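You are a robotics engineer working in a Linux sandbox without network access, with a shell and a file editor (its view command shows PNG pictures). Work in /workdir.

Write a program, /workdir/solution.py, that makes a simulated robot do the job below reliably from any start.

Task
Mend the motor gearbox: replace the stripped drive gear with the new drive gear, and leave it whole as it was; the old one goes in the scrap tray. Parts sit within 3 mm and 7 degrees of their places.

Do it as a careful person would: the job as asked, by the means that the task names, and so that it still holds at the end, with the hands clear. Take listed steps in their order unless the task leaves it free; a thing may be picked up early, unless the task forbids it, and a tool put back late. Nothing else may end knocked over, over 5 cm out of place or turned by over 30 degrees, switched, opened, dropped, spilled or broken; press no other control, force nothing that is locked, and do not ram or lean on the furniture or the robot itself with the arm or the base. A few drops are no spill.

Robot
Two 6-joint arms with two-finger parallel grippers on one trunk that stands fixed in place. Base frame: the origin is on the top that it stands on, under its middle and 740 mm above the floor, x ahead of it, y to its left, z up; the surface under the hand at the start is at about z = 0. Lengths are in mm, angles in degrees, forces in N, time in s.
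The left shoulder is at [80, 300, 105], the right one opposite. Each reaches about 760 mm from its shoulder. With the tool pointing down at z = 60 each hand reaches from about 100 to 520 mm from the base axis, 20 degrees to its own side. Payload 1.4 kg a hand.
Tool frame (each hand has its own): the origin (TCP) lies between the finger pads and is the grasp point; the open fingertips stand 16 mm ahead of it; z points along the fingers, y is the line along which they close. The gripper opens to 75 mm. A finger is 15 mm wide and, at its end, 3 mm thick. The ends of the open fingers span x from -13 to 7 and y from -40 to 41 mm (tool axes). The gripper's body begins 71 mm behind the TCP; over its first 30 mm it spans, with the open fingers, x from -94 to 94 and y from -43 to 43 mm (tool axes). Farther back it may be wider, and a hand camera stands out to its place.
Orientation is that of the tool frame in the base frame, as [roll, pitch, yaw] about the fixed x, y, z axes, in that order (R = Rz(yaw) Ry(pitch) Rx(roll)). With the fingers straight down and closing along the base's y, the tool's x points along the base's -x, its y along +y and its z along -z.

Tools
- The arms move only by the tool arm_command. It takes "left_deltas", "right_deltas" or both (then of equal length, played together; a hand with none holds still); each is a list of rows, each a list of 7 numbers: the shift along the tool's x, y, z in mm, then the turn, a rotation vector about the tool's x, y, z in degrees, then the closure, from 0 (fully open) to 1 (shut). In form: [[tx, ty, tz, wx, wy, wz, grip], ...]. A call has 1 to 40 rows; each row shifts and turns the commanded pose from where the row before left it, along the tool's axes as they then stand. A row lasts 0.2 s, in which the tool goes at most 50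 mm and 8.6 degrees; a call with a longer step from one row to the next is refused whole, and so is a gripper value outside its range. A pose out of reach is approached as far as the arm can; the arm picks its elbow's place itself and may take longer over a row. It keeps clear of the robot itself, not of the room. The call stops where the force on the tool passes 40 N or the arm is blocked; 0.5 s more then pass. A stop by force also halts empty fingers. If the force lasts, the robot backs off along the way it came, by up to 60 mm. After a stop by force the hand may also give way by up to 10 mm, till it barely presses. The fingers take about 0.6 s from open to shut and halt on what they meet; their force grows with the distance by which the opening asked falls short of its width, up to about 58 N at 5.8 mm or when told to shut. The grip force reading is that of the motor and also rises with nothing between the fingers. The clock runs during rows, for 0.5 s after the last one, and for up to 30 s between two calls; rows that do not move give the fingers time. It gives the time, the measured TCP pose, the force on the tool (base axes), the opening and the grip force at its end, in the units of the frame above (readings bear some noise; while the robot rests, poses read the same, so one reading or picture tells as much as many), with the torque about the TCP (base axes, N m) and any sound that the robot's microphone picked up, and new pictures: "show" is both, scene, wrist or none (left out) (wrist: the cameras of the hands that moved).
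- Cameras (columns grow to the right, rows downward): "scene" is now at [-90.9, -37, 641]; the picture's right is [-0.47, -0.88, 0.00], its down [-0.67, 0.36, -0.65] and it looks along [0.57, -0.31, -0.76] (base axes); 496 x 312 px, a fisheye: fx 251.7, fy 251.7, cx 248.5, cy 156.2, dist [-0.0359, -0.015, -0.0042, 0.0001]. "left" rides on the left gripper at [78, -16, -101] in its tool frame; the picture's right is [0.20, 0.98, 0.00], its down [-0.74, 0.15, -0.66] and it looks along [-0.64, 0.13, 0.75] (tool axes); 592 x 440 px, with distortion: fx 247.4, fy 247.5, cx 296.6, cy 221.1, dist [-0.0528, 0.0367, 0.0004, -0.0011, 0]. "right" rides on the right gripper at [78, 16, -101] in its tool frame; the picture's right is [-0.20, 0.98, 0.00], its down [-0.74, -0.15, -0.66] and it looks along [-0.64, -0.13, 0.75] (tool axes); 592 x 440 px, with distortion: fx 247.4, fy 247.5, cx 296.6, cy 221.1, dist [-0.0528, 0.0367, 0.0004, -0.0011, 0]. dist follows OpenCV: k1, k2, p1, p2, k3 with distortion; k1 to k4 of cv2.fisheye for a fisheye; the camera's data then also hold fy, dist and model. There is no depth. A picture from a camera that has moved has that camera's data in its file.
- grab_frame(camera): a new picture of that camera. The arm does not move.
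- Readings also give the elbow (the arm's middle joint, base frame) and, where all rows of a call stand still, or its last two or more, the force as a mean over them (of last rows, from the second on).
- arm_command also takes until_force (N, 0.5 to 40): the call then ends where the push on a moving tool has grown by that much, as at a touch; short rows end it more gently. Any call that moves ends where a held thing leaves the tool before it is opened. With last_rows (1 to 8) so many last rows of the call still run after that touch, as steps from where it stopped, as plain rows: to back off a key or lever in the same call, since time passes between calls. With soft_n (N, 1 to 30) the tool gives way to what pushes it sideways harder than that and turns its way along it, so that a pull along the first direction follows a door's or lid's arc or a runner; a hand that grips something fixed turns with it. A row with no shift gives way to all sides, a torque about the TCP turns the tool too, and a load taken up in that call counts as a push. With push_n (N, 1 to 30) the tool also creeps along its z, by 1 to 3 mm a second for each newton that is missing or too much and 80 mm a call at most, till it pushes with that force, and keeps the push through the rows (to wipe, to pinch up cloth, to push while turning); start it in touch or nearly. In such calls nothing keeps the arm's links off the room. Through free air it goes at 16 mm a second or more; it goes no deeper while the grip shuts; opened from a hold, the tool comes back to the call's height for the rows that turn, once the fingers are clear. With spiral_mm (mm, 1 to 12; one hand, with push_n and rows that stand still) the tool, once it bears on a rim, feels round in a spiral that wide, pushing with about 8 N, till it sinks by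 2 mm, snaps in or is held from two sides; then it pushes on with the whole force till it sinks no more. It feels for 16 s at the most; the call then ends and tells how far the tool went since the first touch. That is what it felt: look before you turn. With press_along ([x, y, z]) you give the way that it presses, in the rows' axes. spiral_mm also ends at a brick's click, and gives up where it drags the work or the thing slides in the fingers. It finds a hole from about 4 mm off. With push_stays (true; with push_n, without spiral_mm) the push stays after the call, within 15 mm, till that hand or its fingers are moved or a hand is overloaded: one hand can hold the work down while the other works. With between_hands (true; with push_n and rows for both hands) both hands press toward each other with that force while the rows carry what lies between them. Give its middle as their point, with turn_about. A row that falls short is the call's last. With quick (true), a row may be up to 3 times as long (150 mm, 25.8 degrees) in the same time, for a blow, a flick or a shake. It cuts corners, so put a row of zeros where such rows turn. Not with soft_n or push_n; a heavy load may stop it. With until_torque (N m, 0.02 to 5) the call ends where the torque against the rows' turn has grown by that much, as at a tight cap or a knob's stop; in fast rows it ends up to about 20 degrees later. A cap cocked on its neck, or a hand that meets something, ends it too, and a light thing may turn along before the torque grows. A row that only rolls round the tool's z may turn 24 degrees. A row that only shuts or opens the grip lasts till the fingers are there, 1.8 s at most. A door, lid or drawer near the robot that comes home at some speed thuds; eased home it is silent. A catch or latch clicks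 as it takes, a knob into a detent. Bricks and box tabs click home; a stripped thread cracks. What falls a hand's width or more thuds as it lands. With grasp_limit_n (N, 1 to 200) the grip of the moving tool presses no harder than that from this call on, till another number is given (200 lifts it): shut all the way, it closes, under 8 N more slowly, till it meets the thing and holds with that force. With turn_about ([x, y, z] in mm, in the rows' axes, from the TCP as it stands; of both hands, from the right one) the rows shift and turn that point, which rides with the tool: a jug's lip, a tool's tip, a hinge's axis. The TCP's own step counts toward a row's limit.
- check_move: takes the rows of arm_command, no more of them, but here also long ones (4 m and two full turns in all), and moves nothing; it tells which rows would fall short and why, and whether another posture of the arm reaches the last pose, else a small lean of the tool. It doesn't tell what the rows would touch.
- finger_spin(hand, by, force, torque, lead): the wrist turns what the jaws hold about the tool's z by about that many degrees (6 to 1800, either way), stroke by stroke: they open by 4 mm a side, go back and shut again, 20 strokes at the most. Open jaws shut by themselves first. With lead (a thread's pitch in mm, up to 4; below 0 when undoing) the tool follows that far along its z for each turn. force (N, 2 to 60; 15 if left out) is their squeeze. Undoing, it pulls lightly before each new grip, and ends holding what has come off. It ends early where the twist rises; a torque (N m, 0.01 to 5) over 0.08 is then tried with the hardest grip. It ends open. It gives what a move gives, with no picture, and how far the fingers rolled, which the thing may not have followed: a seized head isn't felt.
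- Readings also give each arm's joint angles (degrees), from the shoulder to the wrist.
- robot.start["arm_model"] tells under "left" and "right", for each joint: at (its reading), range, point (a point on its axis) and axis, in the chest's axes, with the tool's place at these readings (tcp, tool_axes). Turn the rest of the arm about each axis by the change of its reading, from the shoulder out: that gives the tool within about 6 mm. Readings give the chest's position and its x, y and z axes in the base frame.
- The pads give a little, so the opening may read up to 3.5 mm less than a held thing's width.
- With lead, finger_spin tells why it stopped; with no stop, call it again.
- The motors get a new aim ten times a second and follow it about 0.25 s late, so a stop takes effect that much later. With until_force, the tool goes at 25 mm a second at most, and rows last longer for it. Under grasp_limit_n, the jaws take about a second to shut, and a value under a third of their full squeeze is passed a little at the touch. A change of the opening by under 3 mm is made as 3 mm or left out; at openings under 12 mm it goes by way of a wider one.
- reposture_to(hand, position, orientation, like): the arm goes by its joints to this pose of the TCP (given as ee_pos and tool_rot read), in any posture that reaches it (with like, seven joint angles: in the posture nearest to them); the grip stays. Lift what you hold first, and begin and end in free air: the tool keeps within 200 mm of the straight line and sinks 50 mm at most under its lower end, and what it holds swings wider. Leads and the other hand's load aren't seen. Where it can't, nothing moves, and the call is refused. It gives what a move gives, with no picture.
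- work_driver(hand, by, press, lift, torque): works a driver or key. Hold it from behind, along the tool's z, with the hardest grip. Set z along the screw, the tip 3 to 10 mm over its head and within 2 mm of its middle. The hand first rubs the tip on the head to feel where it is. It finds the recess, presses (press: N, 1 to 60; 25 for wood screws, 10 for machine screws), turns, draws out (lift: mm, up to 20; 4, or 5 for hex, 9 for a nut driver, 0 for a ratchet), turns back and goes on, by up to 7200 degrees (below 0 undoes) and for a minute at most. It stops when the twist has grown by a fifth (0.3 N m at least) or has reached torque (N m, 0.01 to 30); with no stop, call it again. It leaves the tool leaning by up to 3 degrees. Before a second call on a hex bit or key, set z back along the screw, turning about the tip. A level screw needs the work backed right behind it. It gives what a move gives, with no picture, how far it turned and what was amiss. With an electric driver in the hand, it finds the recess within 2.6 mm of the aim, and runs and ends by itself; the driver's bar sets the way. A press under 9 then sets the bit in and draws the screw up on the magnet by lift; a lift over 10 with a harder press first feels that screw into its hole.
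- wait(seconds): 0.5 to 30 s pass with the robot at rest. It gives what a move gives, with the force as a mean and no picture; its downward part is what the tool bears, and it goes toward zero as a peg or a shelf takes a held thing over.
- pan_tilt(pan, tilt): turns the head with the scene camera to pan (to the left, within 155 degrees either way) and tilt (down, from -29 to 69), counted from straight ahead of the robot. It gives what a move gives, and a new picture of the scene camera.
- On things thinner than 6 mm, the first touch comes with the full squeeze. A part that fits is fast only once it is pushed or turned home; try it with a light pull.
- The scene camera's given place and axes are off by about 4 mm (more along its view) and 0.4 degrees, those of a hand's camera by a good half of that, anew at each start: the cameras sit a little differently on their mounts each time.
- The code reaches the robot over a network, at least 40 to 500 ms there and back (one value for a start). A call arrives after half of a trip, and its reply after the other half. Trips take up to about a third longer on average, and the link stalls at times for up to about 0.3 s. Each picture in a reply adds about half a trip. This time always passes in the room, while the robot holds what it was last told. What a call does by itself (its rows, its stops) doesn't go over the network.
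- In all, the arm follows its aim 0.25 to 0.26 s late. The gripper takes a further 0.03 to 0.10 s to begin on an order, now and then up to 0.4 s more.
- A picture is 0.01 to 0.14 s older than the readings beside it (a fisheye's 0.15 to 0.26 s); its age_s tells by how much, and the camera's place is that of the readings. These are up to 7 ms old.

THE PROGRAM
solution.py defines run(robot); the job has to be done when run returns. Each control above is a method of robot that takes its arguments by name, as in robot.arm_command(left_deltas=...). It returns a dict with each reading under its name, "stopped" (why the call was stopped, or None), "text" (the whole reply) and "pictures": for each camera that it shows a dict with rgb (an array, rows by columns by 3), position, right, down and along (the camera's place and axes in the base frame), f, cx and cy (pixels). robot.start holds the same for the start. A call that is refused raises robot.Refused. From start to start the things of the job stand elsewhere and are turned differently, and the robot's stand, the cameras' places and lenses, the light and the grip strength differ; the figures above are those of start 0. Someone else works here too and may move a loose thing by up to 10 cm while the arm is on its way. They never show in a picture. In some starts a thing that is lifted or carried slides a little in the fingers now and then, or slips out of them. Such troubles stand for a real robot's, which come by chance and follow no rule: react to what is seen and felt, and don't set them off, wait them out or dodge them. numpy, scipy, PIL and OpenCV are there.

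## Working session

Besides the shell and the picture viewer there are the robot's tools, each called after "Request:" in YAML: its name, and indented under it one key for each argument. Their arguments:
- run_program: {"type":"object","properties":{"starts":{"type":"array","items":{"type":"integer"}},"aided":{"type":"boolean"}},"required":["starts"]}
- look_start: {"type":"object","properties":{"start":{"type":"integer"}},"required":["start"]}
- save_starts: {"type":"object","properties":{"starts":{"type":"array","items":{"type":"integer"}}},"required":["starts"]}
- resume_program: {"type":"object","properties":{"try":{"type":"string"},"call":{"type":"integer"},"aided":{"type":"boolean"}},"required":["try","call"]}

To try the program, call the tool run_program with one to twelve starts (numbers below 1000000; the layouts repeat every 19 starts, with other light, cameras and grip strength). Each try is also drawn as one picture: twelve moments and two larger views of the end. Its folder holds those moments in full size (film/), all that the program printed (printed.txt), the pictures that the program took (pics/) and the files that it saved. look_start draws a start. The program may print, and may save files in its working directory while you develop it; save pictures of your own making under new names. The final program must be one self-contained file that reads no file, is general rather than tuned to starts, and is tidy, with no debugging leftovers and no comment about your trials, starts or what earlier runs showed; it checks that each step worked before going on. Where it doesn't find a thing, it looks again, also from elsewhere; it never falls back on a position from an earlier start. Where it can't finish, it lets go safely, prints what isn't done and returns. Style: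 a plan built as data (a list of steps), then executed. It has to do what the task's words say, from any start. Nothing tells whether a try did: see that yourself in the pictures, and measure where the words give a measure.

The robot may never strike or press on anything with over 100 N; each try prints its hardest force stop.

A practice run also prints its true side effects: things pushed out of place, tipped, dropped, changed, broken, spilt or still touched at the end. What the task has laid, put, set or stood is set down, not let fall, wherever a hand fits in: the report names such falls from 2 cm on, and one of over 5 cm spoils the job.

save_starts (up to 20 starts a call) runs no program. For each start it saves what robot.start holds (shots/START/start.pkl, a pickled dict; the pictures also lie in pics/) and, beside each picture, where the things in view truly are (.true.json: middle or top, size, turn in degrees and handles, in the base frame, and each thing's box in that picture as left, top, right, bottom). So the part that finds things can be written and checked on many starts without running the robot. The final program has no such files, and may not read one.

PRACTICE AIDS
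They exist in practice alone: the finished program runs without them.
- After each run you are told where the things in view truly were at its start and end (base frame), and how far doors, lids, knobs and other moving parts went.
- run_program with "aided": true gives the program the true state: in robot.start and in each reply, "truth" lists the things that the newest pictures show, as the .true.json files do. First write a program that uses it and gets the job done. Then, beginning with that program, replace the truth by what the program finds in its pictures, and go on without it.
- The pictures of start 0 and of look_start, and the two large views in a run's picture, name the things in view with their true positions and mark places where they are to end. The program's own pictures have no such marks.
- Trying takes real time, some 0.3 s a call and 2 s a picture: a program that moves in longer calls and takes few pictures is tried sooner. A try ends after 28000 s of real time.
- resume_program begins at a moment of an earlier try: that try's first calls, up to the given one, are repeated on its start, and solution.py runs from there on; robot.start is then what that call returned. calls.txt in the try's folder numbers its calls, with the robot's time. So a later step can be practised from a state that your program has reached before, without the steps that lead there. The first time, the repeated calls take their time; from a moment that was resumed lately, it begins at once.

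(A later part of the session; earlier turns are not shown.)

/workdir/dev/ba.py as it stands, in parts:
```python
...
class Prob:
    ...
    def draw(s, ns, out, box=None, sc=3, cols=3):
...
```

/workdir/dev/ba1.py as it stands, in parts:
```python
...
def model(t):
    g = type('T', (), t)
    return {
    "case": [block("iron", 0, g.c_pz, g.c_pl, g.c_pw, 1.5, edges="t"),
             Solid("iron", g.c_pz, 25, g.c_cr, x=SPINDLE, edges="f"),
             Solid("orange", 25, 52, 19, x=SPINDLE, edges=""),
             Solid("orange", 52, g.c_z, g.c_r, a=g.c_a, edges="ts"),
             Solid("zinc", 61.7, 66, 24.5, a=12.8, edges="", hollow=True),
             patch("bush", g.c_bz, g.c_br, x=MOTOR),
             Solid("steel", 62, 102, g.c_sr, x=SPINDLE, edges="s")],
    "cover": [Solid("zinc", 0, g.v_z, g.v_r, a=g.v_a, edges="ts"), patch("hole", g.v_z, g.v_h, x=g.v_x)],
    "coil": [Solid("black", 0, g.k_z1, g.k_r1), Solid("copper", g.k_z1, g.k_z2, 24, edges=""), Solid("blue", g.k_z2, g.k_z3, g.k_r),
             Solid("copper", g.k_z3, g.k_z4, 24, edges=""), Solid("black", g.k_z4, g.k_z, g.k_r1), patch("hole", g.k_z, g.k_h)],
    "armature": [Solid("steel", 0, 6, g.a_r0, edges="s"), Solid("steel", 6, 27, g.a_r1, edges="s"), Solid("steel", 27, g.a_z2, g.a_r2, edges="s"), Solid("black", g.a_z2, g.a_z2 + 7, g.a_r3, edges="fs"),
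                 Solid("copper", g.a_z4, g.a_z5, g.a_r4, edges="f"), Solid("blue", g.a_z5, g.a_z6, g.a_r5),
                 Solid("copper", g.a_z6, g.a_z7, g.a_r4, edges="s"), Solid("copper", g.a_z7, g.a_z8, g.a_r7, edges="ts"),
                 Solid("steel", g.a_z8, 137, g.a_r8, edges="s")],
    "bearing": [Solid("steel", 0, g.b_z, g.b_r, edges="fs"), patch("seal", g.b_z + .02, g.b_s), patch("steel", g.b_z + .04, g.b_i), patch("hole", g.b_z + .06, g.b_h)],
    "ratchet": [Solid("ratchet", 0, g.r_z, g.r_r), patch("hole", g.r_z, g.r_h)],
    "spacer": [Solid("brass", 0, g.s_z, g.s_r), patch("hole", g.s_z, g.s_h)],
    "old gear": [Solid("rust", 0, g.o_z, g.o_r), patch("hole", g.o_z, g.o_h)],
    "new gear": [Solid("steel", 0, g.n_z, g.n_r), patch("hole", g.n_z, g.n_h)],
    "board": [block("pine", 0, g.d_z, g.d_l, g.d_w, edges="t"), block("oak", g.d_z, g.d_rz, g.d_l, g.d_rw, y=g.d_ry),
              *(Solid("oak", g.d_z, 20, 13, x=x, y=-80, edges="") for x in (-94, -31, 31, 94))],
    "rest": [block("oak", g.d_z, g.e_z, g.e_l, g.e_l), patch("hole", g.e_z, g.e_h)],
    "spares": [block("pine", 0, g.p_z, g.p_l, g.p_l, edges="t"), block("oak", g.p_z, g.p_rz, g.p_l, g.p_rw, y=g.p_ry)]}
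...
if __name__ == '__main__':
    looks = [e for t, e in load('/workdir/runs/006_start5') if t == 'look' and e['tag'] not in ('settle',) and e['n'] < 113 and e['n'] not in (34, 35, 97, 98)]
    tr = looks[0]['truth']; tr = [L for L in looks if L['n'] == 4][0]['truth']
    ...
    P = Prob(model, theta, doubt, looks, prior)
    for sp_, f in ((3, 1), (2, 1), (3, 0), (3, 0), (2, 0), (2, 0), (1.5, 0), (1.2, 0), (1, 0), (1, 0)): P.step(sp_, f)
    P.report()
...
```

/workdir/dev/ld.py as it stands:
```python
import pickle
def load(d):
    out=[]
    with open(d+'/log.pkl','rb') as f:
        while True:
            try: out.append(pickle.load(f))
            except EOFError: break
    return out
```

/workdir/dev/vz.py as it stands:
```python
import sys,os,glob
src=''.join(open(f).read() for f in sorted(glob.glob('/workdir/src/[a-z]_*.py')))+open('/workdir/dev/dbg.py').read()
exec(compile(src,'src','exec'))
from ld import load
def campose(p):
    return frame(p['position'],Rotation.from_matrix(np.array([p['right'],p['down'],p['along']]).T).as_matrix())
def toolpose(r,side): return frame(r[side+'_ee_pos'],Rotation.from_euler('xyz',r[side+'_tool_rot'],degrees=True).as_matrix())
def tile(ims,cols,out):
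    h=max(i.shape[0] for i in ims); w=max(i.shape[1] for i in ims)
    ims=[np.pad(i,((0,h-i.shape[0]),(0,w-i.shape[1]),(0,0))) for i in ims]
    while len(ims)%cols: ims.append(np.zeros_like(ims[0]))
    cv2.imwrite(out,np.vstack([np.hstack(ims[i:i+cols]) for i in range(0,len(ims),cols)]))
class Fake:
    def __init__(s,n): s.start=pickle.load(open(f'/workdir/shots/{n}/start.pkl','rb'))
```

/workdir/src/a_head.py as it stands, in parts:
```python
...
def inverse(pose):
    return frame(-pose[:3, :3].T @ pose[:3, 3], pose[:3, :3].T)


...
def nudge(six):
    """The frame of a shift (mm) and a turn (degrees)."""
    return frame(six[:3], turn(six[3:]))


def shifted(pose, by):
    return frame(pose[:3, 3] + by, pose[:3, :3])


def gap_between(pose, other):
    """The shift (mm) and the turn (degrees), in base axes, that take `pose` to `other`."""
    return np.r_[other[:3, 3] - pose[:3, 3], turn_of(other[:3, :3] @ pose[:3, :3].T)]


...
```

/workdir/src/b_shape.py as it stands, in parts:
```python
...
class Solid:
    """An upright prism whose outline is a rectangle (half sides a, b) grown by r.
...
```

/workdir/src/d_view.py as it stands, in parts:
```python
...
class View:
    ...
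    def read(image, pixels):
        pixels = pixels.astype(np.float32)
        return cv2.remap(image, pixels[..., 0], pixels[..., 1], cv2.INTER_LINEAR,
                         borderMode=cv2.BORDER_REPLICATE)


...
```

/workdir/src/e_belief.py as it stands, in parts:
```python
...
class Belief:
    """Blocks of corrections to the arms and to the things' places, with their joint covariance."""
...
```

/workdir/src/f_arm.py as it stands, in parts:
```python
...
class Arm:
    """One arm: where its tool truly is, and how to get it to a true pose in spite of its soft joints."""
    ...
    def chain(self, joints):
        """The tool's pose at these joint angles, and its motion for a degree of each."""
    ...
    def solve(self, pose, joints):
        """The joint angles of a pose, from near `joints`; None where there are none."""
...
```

View /tmp/a.jpg

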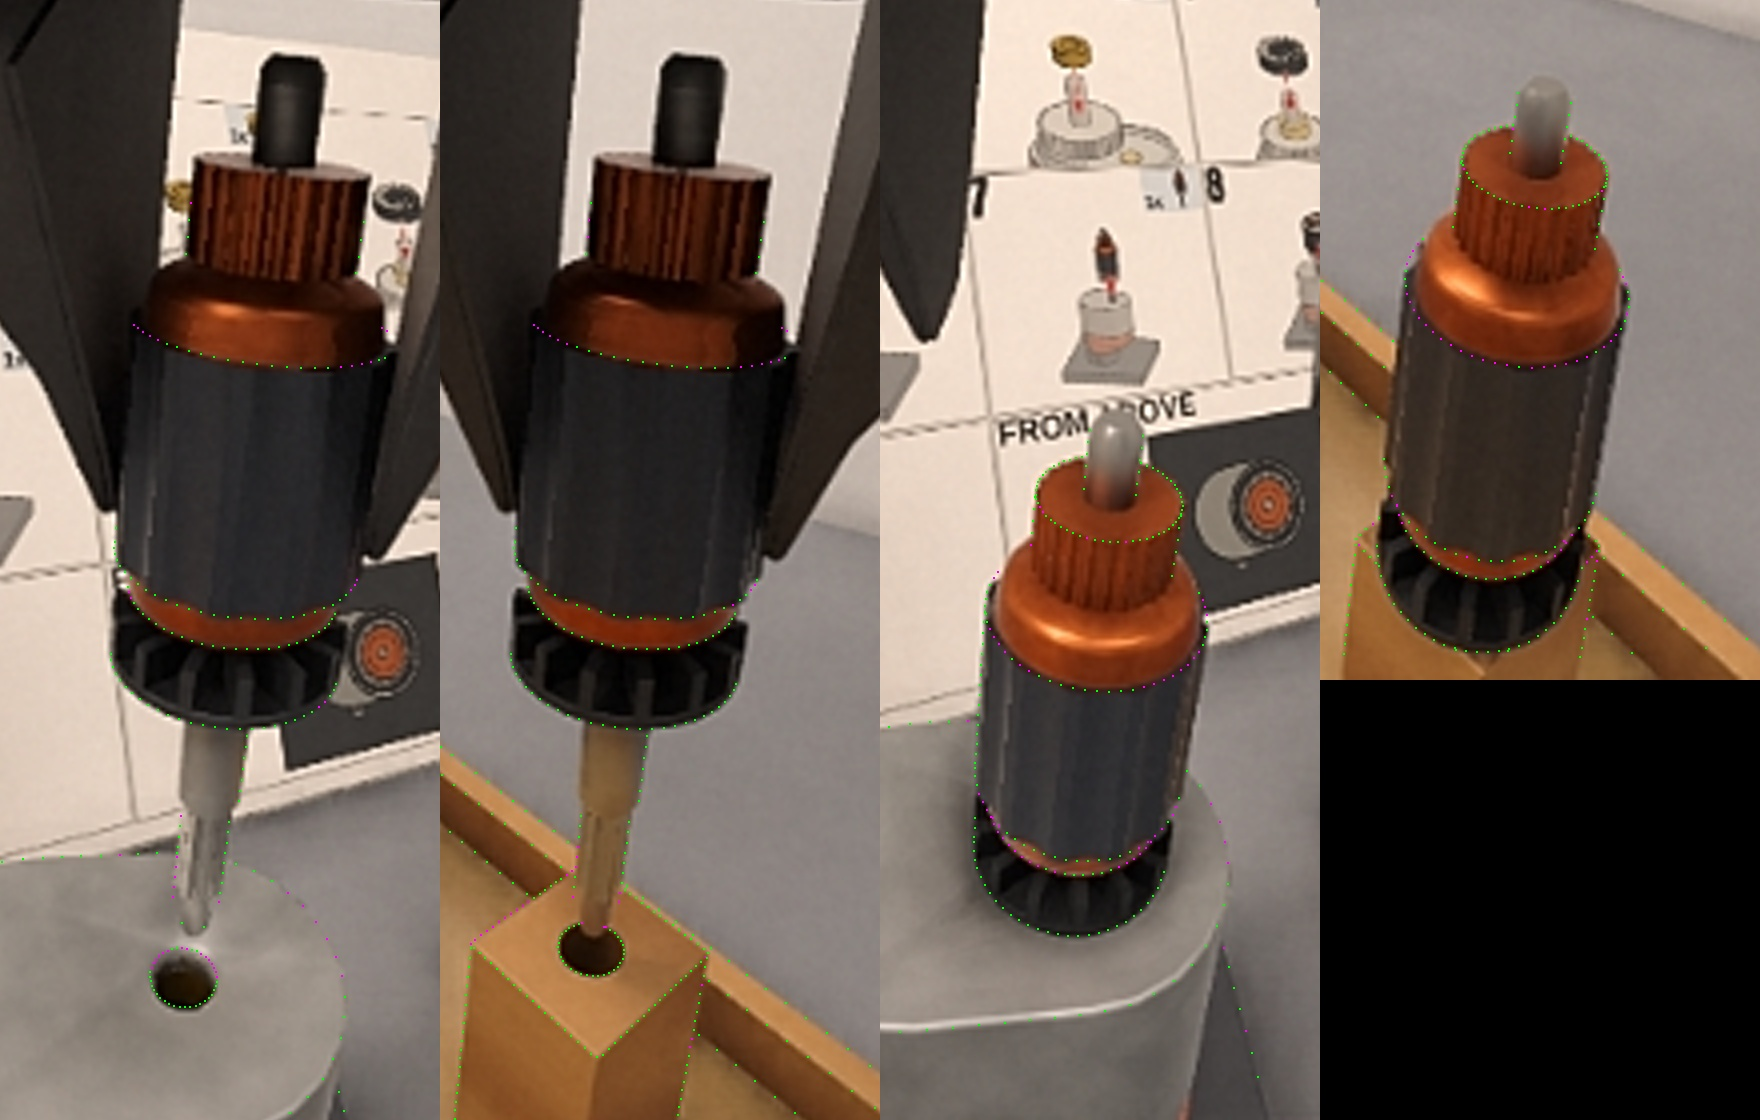

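View /tmp/b.jpg

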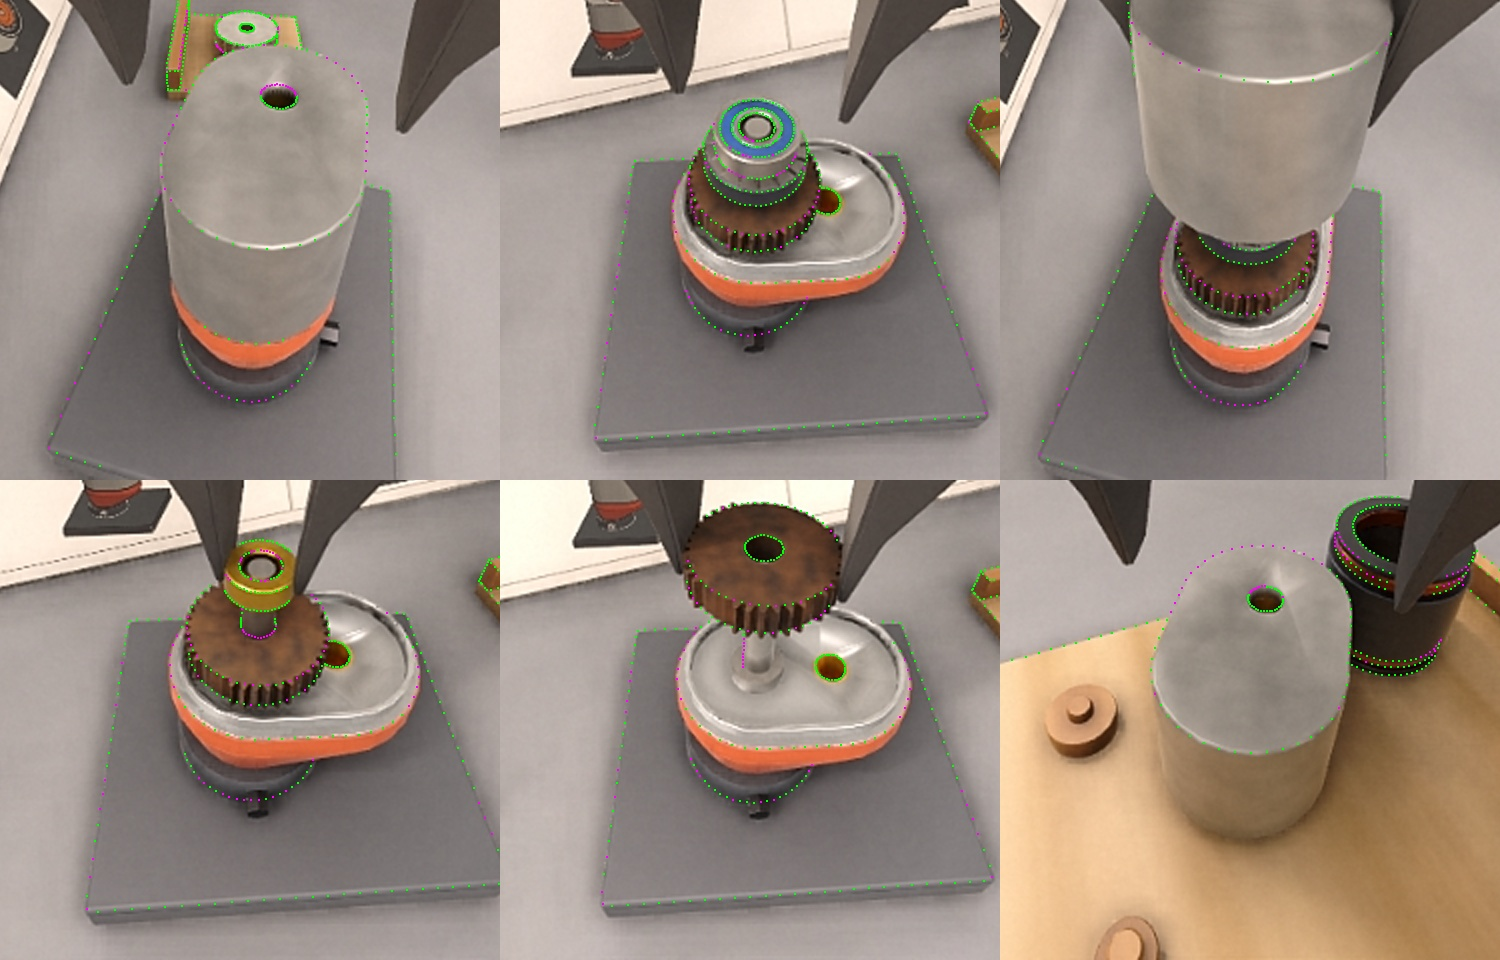

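```bash
cd /workdir && cat > dev/bl.py <<'E'
from ba1 import *
import matplotlib; matplotlib.use('Agg'); import matplotlib.pyplot as plt
E
python -c "import matplotlib" ; python - <<'E'
import re
s=open('/workdir/dev/ba1.py').read()
new="""theta = dict(c_pz=14.72, c_pl=131.84, c_pw=109.84, c_cr=26.38, c_z=61.15, c_r=27.73, c_a=12.98, c_bz=61.61, c_br=5.28, c_sr=4.99, v_z=47.52, v_r=27.89, v_a=13.03, v_h=5.80, v_x=12.98, k_z1=5.14, k_z2=8.23, k_z3=43.93, k_z4=47.58, k_z=52.07, k_r1=25.66, k_r=26.6, k_h=19.51, a_r0=2.43, a_r1=3.86, a_r2=4.87, a_z2=53.94, a_r3=16.82, a_z4=65.10, a_r4=14.98, a_z5=71.20, a_z6=104.50, a_r5=17.0, a_z7=112.00, a_z8=125.03, a_r7=10.96, a_r8=3.93, b_z=7.71, b_r=12.65, b_s=11.02, b_i=7.43, b_h=5.30, r_z=7.02, r_r=16.08, r_h=5.3, s_z=7.5, s_r=10.17, s_h=5.6, o_z=9.97, o_r=21.2, o_h=5.41, n_z=10.2, n_r=21.17, n_h=5.2, d_z=8.94, d_l=270., d_w=230.0, d_rz=24.34, d_rw=7.67, d_ry=111.08, e_z=64.41, e_l=29.30, e_h=5.64, p_z=8.93, p_l=90.0, p_rz=24.42, p_rw=7.59, p_ry=41.29)
"""
s=re.sub(r"theta = dict\(.*?p_ry=41.3\)\n",new,s,flags=re.S)
s=s.replace('a=g.v_a, edges="ts")','a=g.v_a), ').replace('), , ','), ').replace('Solid("zinc", 0, g.v_z','Solid("zinc", g.v_f, g.v_z').replace('v_z=47.52,','v_z=47.52, v_f=0.0,')
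s=s.replace("e['tag'] not in ('settle',) and ","")
s=s.replace("(3, 1), (2, 1), (3, 0), (3, 0), (2, 0), (2, 0), (1.5, 0)","(3, 1), (3, 1), (2, 1), (2, 1), (2, 0), (1.5, 0)")
s+="""    pickle.dump([(L['n'], L['tag'], L['joints'], L['eye'] @ nudge(P.x[L['cam']]) @ inverse(L['mount'])) for L in looks], open('/tmp/cams.pkl', 'wb'))
    P.draw([(n, (225, 200, 365, 340)) for n in (60, 62, 69, 76, 78, 84, 89, 91, 105, 109, 110, 111)], '/tmp/c.jpg', sc=3, cols=4)
    P.draw([(n, (190, 120, 400, 400)) for n in (4, 9, 17, 48)], '/tmp/d.jpg', sc=2, cols=4)
"""
open('/workdir/dev/ba1.py','w').write(s)
E
export OMP_NUM_THREADS=1; time python dev/ba1.py | head -2
```

```text
c_pz=14.86, c_pl=131.68, c_pw=109.70, c_cr=26.33, c_z=61.18, c_r=27.60, c_a=13.05, c_bz=61.73, c_br=5.27, c_sr=4.99, v_z=47.54, v_f=-0.22(±0.2), v_r=27.96, v_a=12.83, v_h=5.76, v_x=12.97, k_z1=5.13, k_z2=8.31, k_z3=43.98, k_z4=47.57, k_z=52.10, k_r1=25.64, k_r=25.37, k_h=19.56, a_r0=1.48(±0.2), a_r1=3.87, a_r2=4.97, a_z2=54.10(±0.2), a_r3=16.81, a_z4=65.31(±0.2), a_r4=15.03, a_z5=71.32(±0.2), a_z6=104.72(±0.2), a_r5=17.34, a_z7=112.00(±1.5), a_z8=125.11(±0.2), a_r7=10.87, a_r8=3.91, b_z=7.84, b_r=12.49, b_s=11.01, b_i=7.43, b_h=5.30, r_z=7.02, r_r=16.08, r_h=4.76, s_z=7.17, s_r=10.14, s_h=5.91, o_z=10.09, o_r=21.48, o_h=5.43, n_z=10.56, n_r=21.13, n_h=5.05, d_z=9.05, d_l=270.24(±0.2), d_w=230.02(±0.2), d_rz=24.44, d_rw=7.66, d_ry=111.05, e_z=64.53, e_l=29.29, e_h=5.66, p_z=9.02(±0.2), p_l=90.02, p_rz=24.51(±0.2), p_rw=7.57, p_ry=41.24
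{'board': np.float64(0.98), 'rest': np.float64(0.92), 'case': np.float64(0.8), 'spares': np.float64(0.98), 'cover': np.float64(0.73), 'coil': np.float64(0.81), 'armature': np.float64(0.88), 'new gear': np.float64(0.67), 'old gear': np.float64(0.63), 'ratchet': np.float64(0.82), 'bearing': np.float64(0.77), 'spacer': np.float64(0.73)}Traceback (most recent call last):
  File "<string>", line 1, in <module>
    import matplotlib
ModuleNotFoundError: No module named 'matplotlib'

real	1m29.939s
user	1m29.261s
sys	0m0.666s
```

View /tmp/c.jpg

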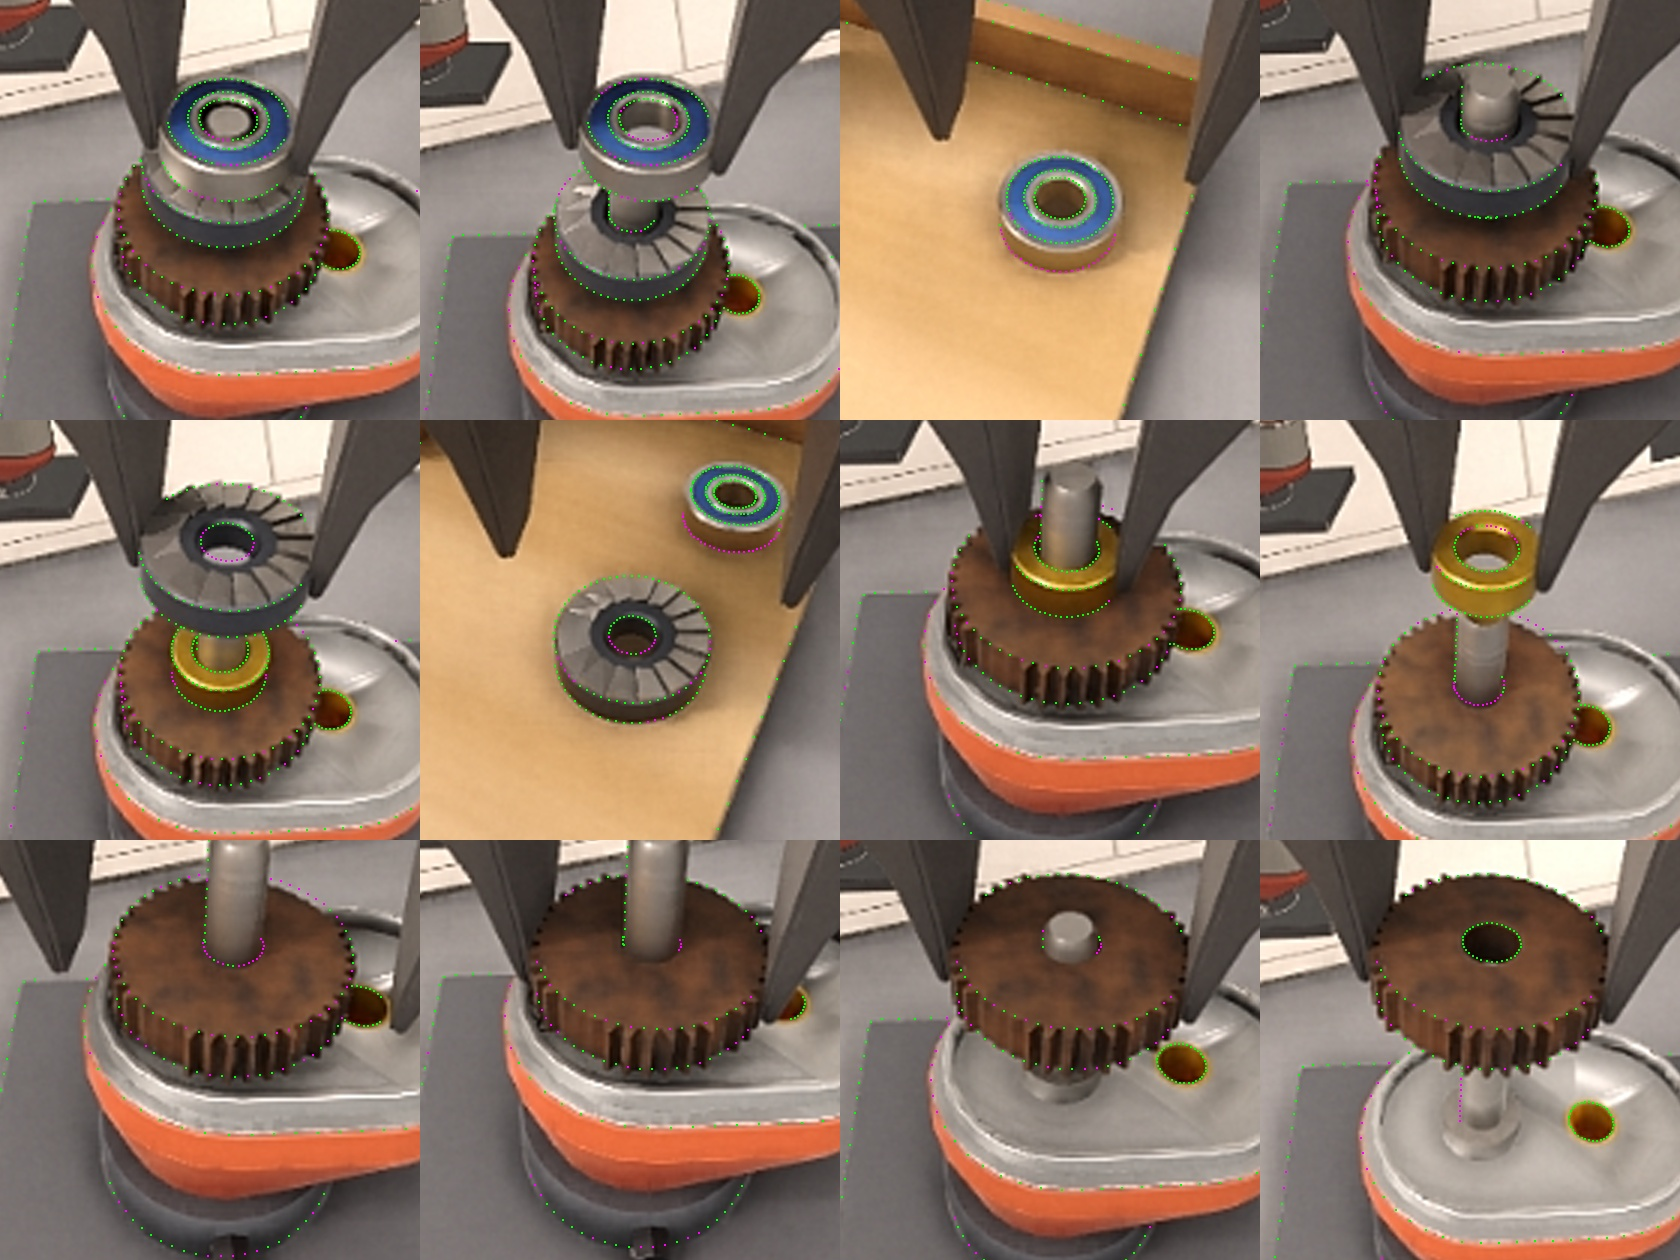

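View /tmp/d.jpg

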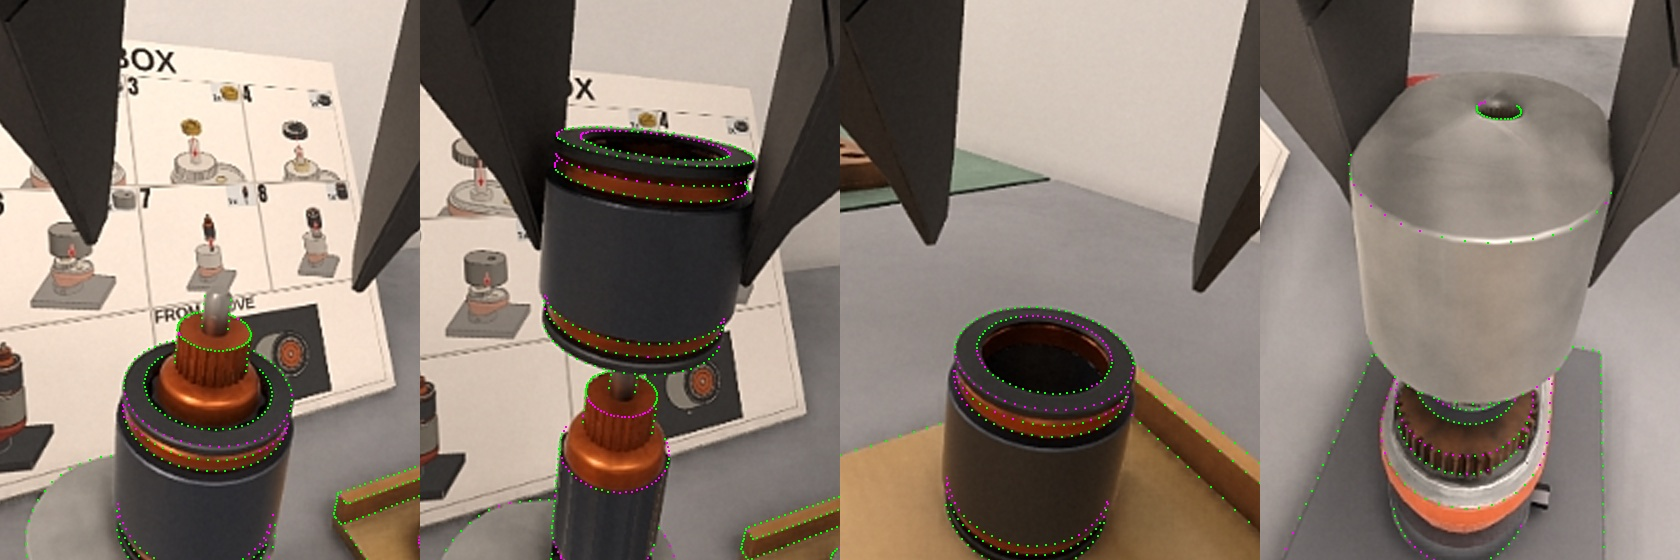

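```bash
cd /workdir && grep -n '"cover"' dev/ba1.py; cat > dev/t.py <<'E'
from vz import *
C=pickle.load(open('/tmp/cams.pkl','rb'))
b=Belief(); A=Arm(Fake(5),'left',b)
# fit constant offsets+shift, then residual joint offsets
from scipy.optimize import least_squares
def res(x): return np.concatenate([gap_between(shifted(A.chain(j+x[:6])[0],x[6:9]),T)*(1,1,1,4,4,4) for n,t,j,T in C])
x=least_squares(res,np.zeros(9),loss='soft_l1').x; print(x, np.std(res(x).reshape(-1,6),axis=0)/(1,1,1,4,4,4))
J=np.array([j for n,t,j,T in C]); D=np.array([A.solve(shifted(T,-x[6:9]),j+x[:6])-j-x[:6] for n,t,j,T in C])
for (n,t,j,T),d,dj in zip(C,D,np.diff(J,axis=0,prepend=J[:1])): print(n,t[:12].ljust(12),d,np.clip(dj,-9,9).round(1))
E
python dev/t.py | head -120
```

```text
12:    "cover": [Solid("zinc", g.v_f, g.v_z, g.v_r, a=g.v_a), patch("hole", g.v_z, g.v_h, x=g.v_x)],
[ 0.2  -0.23 -0.16  1.71  1.19 -1.76  4.33 -2.96 -1.71] [0.71 0.53 0.62 0.34 0.17 0.18]
1 board        [-0.25  0.25 -0.12 -0.09 -0.58 -0.04] [0. 0. 0. 0. 0. 0.]
2 over         [ 0.15  0.1  -0.2   0.16  0.11 -0.03] [ 9.  -9.   9.  -6.2 -0.5  1.5]
4 over coil    [ 0.19 -0.01  0.01  0.01  0.25 -0.05] [ 1.9  9.  -9.   0.6 -0.1  0.5]
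5 at coil      [ 0.29 -0.03 -0.03  0.22  0.24 -0.05] [-0.2 -2.9  9.  -9.  -0.5  0.1]
6 settle       [ 0.31 -0.17  0.14  0.08  0.27 -0.03] [-0.3  0.2 -0.4  0.2 -0.4 -0. ]
7 held         [ 0.23 -0.14  0.08  0.15  0.25 -0.05] [ 0.1  0.  -0.1  0.   0.1  0.1]
8 lifting      [ 0.22 -0.05  0.04  0.2   0.26 -0.1 ] [-0.   1.3 -9.   9.  -0.1  0.3]
9 lifted       [ 0.24  0.02  0.04  0.04  0.22 -0.1 ] [-0.   2.8 -9.   9.   0.  -0.1]
10 over         [-0.52  0.14  0.07  0.09 -0.64  0.21] [-9.  -1.6  9.  -9.  -0.3 -0.9]
11 hover        [-0.19  0.28 -0.01  0.11 -0.18  0.65] [ 0.2  2.1  4.4 -6.9  0.4 -0.9]
12 settle       [-0.21  0.21  0.11  0.04 -0.18  0.63] [ 0.   0.3 -0.3  0.4  0.   0. ]
13 settle       [-0.2   0.27  0.03  0.08 -0.2   0.56] [-0.  -0.1 -0.4 -0.1 -0.1  0.1]
14 settle       [-0.29  0.24  0.12 -0.04 -0.24  0.56] [ 0.2  0.   0.1  0.3  0.1 -0.1]
15 down         [-0.28 -0.01  0.09  0.09 -0.53  0.37] [-0.2  0.9  1.7 -2.7 -0.2  0. ]
16 released     [-0.24  0.15  0.01  0.17 -0.78  0.19] [-0.1 -0.  -0.  -0.  -0.1  0. ]
17 left         [-0.06  0.26  0.06 -0.09 -0.18  0.47] [ 0.2 -3.6 -9.   9.   0.1  0.2]
18 survey       [ 0.19 -0.11  0.01 -0.    0.29  0.05] [ 9.  -9.  -9.   9.  -0.1  0.3]
19 survey       [ 0.49  0.17 -0.12  0.2   0.28  0.31] [ 9.  -5.2  9.  -6.9  9.   9. ]
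20 survey       [-0.03 -0.1   0.01 -0.08  0.08 -0.26] [-9.   7.  -8.   7.5 -9.  -9. ]
21 survey       [ 0.07 -0.02 -0.16  0.12  0.08 -0.1 ] [ 9.  -1.9 -8.  -0.1  9.   9. ]
22 over armatur [ 0.19 -0.01 -0.08  0.08  0.26 -0.04] [ 1.9  9.  -9.  -2.6  0.4  0.6]
23 at armature  [ 0.26 -0.13  0.12  0.06  0.24 -0.08] [-0.  -2.6  9.  -9.  -0.3 -0.4]
24 settle       [ 0.34 -0.06  0.04  0.14  0.29 -0.04] [-0.1 -0.3  0.3 -0.6 -0.1 -0. ]
25 held         [ 0.27 -0.1   0.05  0.14  0.21 -0.04] [ 0.1 -0.   0.  -0.   0.1 -0. ]
26 lifting      [ 0.38  0.02 -0.08  0.24  0.36  0.04] [-0.2  0.7 -8.   7.5 -0.2 -0.1]
27 lifted       [ 0.25  0.04 -0.12  0.21  0.39  0.05] [ 0.2  1.5 -9.   7.2  0.1  0.4]
28 over         [-0.24  0.1   0.02 -0.06 -0.36  0.05] [-9.  -9.   9.  -7.  -1.3 -1.5]
29 hover        [-0.21  0.08  0.01  0.02 -0.39  0.11] [-0.1 -0.9  6.3 -5.7  0.5  0.1]
30 settle       [-0.45  0.14  0.02 -0.02 -0.45  0.08] [ 0.4 -0.5  0.6 -0.4  0.4  0.1]
31 settle       [-0.45  0.05  0.12 -0.08 -0.5   0.01] [-0.  -0.3  0.4 -0.4 -0.5 -0.2]
32 settle       [-0.46  0.1   0.1  -0.11 -0.44  0.04] [ 0.2 -0.5  0.3 -0.1  0.6  0.3]
33 in           [-0.41  0.14  0.01  0.03 -0.46  0.04] [-0.1 -0.7  3.5 -3.1 -0.2 -0. ]
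36 left         [-0.37  0.22 -0.11 -0.03 -0.62 -0.04] [-0.1 -0.3 -7.9  5.   0.1 -0. ]
37 survey       [ 0.26  0.07 -0.18  0.17  0.18 -0.04] [ 9.   4.2 -3.   6.7  0.6  1.1]
38 survey       [ 0.19  0.03 -0.09  0.25  0.12  0.16] [ 9.   0.4  9.  -9.   9.   9. ]
39 survey       [-0.07 -0.2   0.05  0.05  0.1  -0.21] [-9.   6.6 -7.8  8.2 -9.  -9. ]
40 survey       [-0.02  0.08 -0.18  0.24  0.03 -0.1 ] [ 9.  -6.6 -4.8  2.   9.   9. ]
41 over cover   [-0.1  -0.08  0.05 -0.36  0.43  0.22] [-1.  9. -9.  9. -9. -9.]
42 at cover     [-0.09 -0.16  0.23 -0.44  0.63 -0.1 ] [ 0.5 -0.3  9.  -9.  -0.4 -0.2]
43 settle       [ 0.02 -0.16  0.24 -0.41  0.57 -0.2 ] [-0.1 -0.  -0.5  0.9  0.1  0.3]
44 settle       [ 0.08 -0.21  0.27 -0.42  0.6  -0.08] [-0.1  0.2 -0.3 -0.4 -0.  -0.1]
45 settle       [ 0.17 -0.1   0.22 -0.45  0.65  0.03] [-0.1 -0.2  0.6  0.3 -0.  -0.1]
46 held         [-0.14 -0.33  0.37 -0.55  0.09 -0.15] [-0.   0.1 -0.1 -0.4  0.2 -0. ]
47 lifting      [-0.09 -0.2   0.4  -0.61  0.22 -0.1 ] [ 0.  -0.5 -5.3  5.6  0.1 -0. ]
48 lifted       [ 0.12 -0.02  0.01 -0.29  0.55  0.07] [-0.1  0.2 -6.1  5.9 -0.1 -0.1]
49 over         [-0.39  0.27 -0.06  0.02 -0.68  0.16] [-9. -9.  9. -9.  9.  9.]
50 hover        [-0.32  0.12 -0.01  0.01 -0.93 -0.03] [-0.2  2.1  3.7 -5.8  0.4 -0.5]
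51 down         [-0.48  0.22 -0.06  0.08 -0.97 -0.  ] [ 0.3  0.8  1.7 -2.6  0.8  0.3]
52 released     [-0.36  0.28 -0.02  0.   -0.95  0.  ] [-0.1 -0.  -0.   0.  -0.  -0. ]
53 left         [-0.43  0.44 -0.17  0.04 -0.88 -0.03] [ 0.1 -3.1 -9.   9.   0.1  0.1]
54 survey       [-0.01  0.03 -0.17  0.24  0.1  -0.06] [ 9.  -9.   1.3  0.8 -0.5  0.6]
55 survey       [ 0.16 -0.02  0.02  0.2   0.03  0.12] [ 9.   0.6  9.  -9.   9.   9. ]
56 survey       [ 0.07 -0.35  0.09  0.07  0.24 -0.11] [-9.   6.6 -7.7  8.2 -9.  -9. ]
57 survey       [ 0.04  0.05 -0.19  0.24  0.11 -0.05] [ 9.  -7.1 -4.1  2.1  9.   9. ]
58 over bearing [ 0.23  0.2  -0.3   0.19  0.1   0.02] [-2.2  9.  -9.   9.  -0.1  0.4]
59 at bearing   [ 0.01  0.17 -0.33  0.16  0.03 -0.02] [ 0.2 -0.   4.2 -3.8  0.2 -0.3]
60 held         [-0.03  0.09 -0.13  0.07  0.16  0.01] [ 0.1 -0.1 -0.1  0.1 -0.2  0.1]
61 lifting      [-0.1   0.15 -0.19  0.07  0.1  -0.02] [ 0.2 -0.  -1.9  2.   0.1  0.1]
62 lifted       [ 0.16  0.03 -0.07 -0.    0.24  0.1 ] [-0.2  0.1 -2.   1.8 -0.4 -0.1]
63 over         [-0.18 -0.06 -0.09  0.07 -0.28 -0.07] [-9.  -9.   9.  -9.   0.  -0.4]
64 hover        [-0.02 -0.07 -0.11  0.14 -0.3  -0.12] [-0.5  1.9  4.2 -5.8  0.  -0.4]
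65 settle       [-0.02 -0.16  0.    0.04 -0.3  -0.1 ] [-0.   0.1 -0.1  0.5 -0.  -0. ]
66 settle       [-0.17 -0.09 -0.02  0.07 -0.32 -0.16] [ 0.1  0.2 -0.4 -0.   0.   0. ]
67 down         [-0.23 -0.18  0.01  0.04 -0.26 -0.11] [ 0.1  0.9  1.2 -1.8 -0.  -0. ]
68 released     [-0.36 -0.11  0.04 -0.03 -0.27 -0.16] [ 0.2 -0.1 -0.   0.1  0.   0.1]
69 left         [-0.19  0.09 -0.12  0.07 -0.3  -0.11] [-0.1 -2.  -3.9  6.2  0.   0. ]
70 survey       [ 0.04  0.02 -0.16  0.18  0.1  -0.07] [ 9.  -9.  -6.6  4.   0.6  0.6]
71 survey       [ 0.23 -0.04  0.02  0.19  0.18  0.16] [ 9.   1.1  9.  -9.   9.   9. ]
72 survey       [ 0.07 -0.28  0.16 -0.06  0.13 -0.17] [-9.   6.  -6.9  7.5 -9.  -9. ]
73 survey       [ 0.06  0.03 -0.09  0.14  0.14 -0.02] [ 9.  -7.1 -4.7  2.8  9.   9. ]
74 over ratchet [ 0.24  0.13 -0.16  0.04  0.24  0.09] [-2.3  9.  -9.   9.   0.1  0.5]
75 at ratchet   [-0.07  0.04  0.01 -0.01  0.09  0.  ] [ 0.3  0.   5.9 -6.   0.1  0.1]
76 held         [-0.02 -0.03  0.04 -0.04  0.17  0.05] [-0.   0.   0.3 -0.3 -0.1 -0. ]
77 lifting      [-0.02  0.08 -0.05 -0.02  0.16  0.04] [ 0.  -0.1 -2.6  2.8 -0.   0. ]
78 lifted       [-0.03  0.12 -0.14  0.07  0.16  0.03] [ 0.   0.  -2.7  2.7  0.   0. ]
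79 over         [-0.14 -0.08 -0.03 -0.01 -0.33 -0.09] [-9.  -9.   9.  -9.  -0.3 -0.8]
80 hover        [-0.11 -0.19  0.07 -0.1  -0.35 -0.06] [-0.3  1.8  3.8 -5.9  0.5 -0. ]
81 settle       [-0.42 -0.23  0.16 -0.19 -0.4  -0.18] [0.3 0.  0.1 0.1 0.  0.2]
82 down         [-0.14 -0.18  0.03 -0.1  -0.31 -0.08] [-0.3  0.4  1.6 -2.1 -0.2 -0.5]
83 released     [-0.15 -0.22  0.13 -0.22 -0.46 -0.15] [ 0.1 -0.2 -0.1  0.1 -0.4  0.1]
84 left         [-0.18 -0.1   0.01 -0.04 -0.33 -0.1 ] [-0.1 -1.9 -4.7  6.7 -0.2 -0.1]
85 over spacer  [ 0.21  0.14 -0.2   0.11  0.2   0.06] [ 9.   9.  -9.   9.   0.8  1.1]
86 at spacer    [ 0.22 -0.1   0.11 -0.09  0.22  0.04] [-0.3  0.9  7.5 -7.4 -0.1 -0.1]
87 settle       [ 0.14  0.08 -0.03  0.09  0.18 -0.  ] [-0.  -0.4  0.4 -0.4 -0.2  0.1]
88 settle       [ 0.23 -0.1   0.12 -0.03  0.26  0.1 ] [-0.1  0.  -0.1 -0.4 -0.2 -0.4]
89 held         [ 0.23 -0.11  0.08 -0.02  0.18  0.01] [ 0.   0.1 -0.1 -0.1  0.   0.1]
90 lifting      [ 0.17  0.04  0.   -0.04  0.06 -0.04] [-0.  -0.  -4.1  4.3 -0.  -0. ]
91 lifted       [ 0.3   0.05 -0.   -0.06  0.19  0.11] [-0.2 -0.1 -3.2  2.9 -0.1  0. ]
92 over         [-0.41 -0.13 -0.07 -0.02 -0.47 -0.2 ] [-9.  -9.   9.  -9.   0.4 -0.5]
93 hover        [-0.32 -0.2  -0.01 -0.03 -0.44 -0.12] [-0.1  0.   0.5 -0.5 -0.  -0.1]
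94 settle       [-0.32 -0.2  -0.02 -0.01 -0.44 -0.13] [-0.  0.  0. -0.  0. -0.]
95 settle       [-0.34 -0.17 -0.03 -0.01 -0.44 -0.16] [ 0. -0.  0.  0.  0.  0.]
96 settle       [-0.34 -0.15 -0.06  0.03 -0.44 -0.16] [ 0.  0.  0. -0.  0.  0.]
99 left         [-0.31 -0.13  0.   -0.08 -0.51 -0.27] [-0.3 -0.8 -5.3  6.2  0.   0.2]
100 survey       [ 0.01  0.15 -0.28  0.27  0.13  0.02] [ 9.   2.6 -9.  -5.4 -0.5 -0.1]
101 survey       [ 0.4   0.01 -0.16  0.52  0.16  0.19] [ 9.  1.  9. -9.  9.  9.]
102 survey       [ 0.11 -0.29  0.06  0.05  0.25 -0.1 ] [-9.   6.8 -7.7  7.9 -9.  -9. ]
103 survey       [ 0.01  0.12 -0.23  0.23  0.07 -0.07] [ 9.  -6.7 -4.6  2.7  9.   9. ]
104 over old gea [ 0.27  0.03 -0.08  0.01  0.26  0.11] [-3.   9.  -9.   9.  -0.5 -0.3]
105 at old gear  [-0.08 -0.04 -0.03  0.05  0.09  0.01] [ 0.4  0.   9.  -9.   0.4  0.2]
106 settle       [-0.04 -0.03 -0.03  0.09  0.2   0.03] [-0.   0.2 -0.7  0.9 -0.2 -0.3]
107 settle       [-0.03 -0.01 -0.06  0.08  0.13  0.01] [ 0.  -0.1  0.1 -0.6  0.1  0.4]
108 settle       [-0.   -0.1   0.09 -0.06  0.18  0.05] [-0.1  0.2  0.2  0.5 -0.1 -0.3]
109 held         [ 0.01 -0.03  0.04  0.01  0.16 -0.03] [ 0.  -0.1  0.1 -0.1  0.   0.1]
110 lifting      [ 0.03  0.09  0.1  -0.12  0.13 -0.02] [-0.1 -0.1 -4.7  5.1 -0.1 -0.1]
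111 lifted       [-0.08  0.14 -0.04 -0.05  0.05 -0.06] [ 0.1 -0.5 -4.3  4.5  0.2  0.1]
112 over         [-0.61  0.03 -0.07 -0.01 -0.75 -0.34] [-9.  -9.   9.  -9.  -0.4 -1.2]
```

```bash
cd /workdir && cat > dev/t.py <<'E'
from vz import *
C=pickle.load(open('/tmp/cams.pkl','rb'))
C=[c for c in C if not 41<=c[0]<=53]
b=Belief(); A=Arm(Fake(5),'left',b)
from scipy.optimize import least_squares
J=np.array([j for n,t,j,T in C]); Jm=J.mean(0)
def play(w,big):
    s=np.zeros(6); out=[]
    for d in np.diff(J,axis=0,prepend=J[:1]):
        s=np.where(np.abs(d)>3,big*np.sign(d),np.clip(s-d/w,-1,1)); out.append(s)
    return np.array(out)
def fit(name,use,big=-1):
    S=play(.17,big)
    def res(y):
        x=np.zeros(33); x[:9]=y[:9]; x[use]=y[9:]
        return np.concatenate([gap_between(shifted(nudge(np.r_[0,0,0,x[9:12]])@A.chain(j+x[:6]+x[12:18]*(j-Jm)/57+x[18:24]*s)[0]@nudge(x[24:30]),x[6:9]),T)*(1,1,1,4,4,4) for (n,t,j,T),s in zip(C,S)]+[y*0.1])
    y=least_squares(res,np.zeros(9+len(use)),loss='soft_l1').x
    print(name,np.std(res(y)[:-len(y)].reshape(-1,6),axis=0)/(1,1,1,4,4,4),y[:9],y[9:])
fit('none',[])
fit('tilt',[9,10])
fit('scale',list(range(12,18)))
fit('tool',list(range(24,30)))
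for big in (-1,0,1):
    fit('play%d'%big,list(range(18,24)),big)
    fit('tilt+play%d'%big,[9,10]+list(range(18,24)),big)
fit('all',[9,10]+list(range(12,30)),0)
E
python dev/t.py
```

```text
none [0.57 0.5  0.61 0.3  0.11 0.18] [ 0.21 -0.18 -0.21  1.72  1.19 -1.76  4.08 -2.9  -1.66] []
tilt [0.55 0.48 0.35 0.08 0.14 0.18] [ 0.16  0.55 -0.21  1.7   1.11 -1.78  5.38 -3.15 -1.46] [-0.21 -0.72]
scale [0.4  0.47 0.53 0.29 0.11 0.13] [ 0.3  -0.42 -0.06  1.83  1.21 -1.66  5.34 -2.74 -1.93] [ 0.25  0.09 -0.17 -0.61 -0.22  0.16]
tool [0.36 0.47 0.55 0.31 0.09 0.18] [ 0.15  0.01  0.05  1.28  0.98 -0.97  4.3  -2.12 -2.44] [-0.19  0.14 -2.8  -0.21 -0.02  0.85]
play-1 [0.56 0.46 0.6  0.28 0.11 0.16] [ 0.23 -0.12 -0.24  1.7   1.2  -1.74  3.87 -2.75 -1.59] [ 0.08  0.01 -0.    0.    0.02  0.12]
tilt+play-1 [0.53 0.42 0.35 0.08 0.14 0.17] [ 0.18  0.56 -0.22  1.68  1.12 -1.77  5.2  -3.05 -1.39] [-0.2  -0.71  0.07  0.01  0.01  0.    0.02  0.05]
play0 [0.52 0.4  0.61 0.29 0.11 0.15] [ 0.25 -0.18 -0.16  1.68  1.21 -1.73  4.15 -2.78 -1.47] [ 0.12  0.01  0.02 -0.01  0.    0.12]
tilt+play0 [0.5  0.39 0.35 0.08 0.14 0.15] [ 0.19  0.52 -0.16  1.67  1.13 -1.76  5.43 -3.09 -1.28] [-0.21 -0.7   0.11  0.02  0.02 -0.   -0.02  0.06]
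play1 [0.52 0.4  0.6  0.29 0.1  0.15] [ 0.24 -0.22 -0.14  1.71  1.21 -1.74  4.36 -2.87 -1.57] [ 0.1   0.01  0.01 -0.01  0.01  0.09]
tilt+play1 [0.5  0.41 0.35 0.08 0.13 0.15] [ 0.18  0.49 -0.15  1.7   1.14 -1.77  5.62 -3.21 -1.35] [-0.21 -0.71  0.08  0.02  0.01 -0.01 -0.03  0.06]
all [0.32 0.34 0.31 0.07 0.1  0.09] [ 0.17  0.38  0.2   1.82  0.92 -1.02  6.87 -2.76 -1.51] [-0.22 -0.73  0.25  0.15 -0.12 -0.3  -1.11  0.45  0.11  0.02  0.   -0.   -0.02  0.01 -1.55  0.37 -1.07 -0.22 -0.36  0.74]
```

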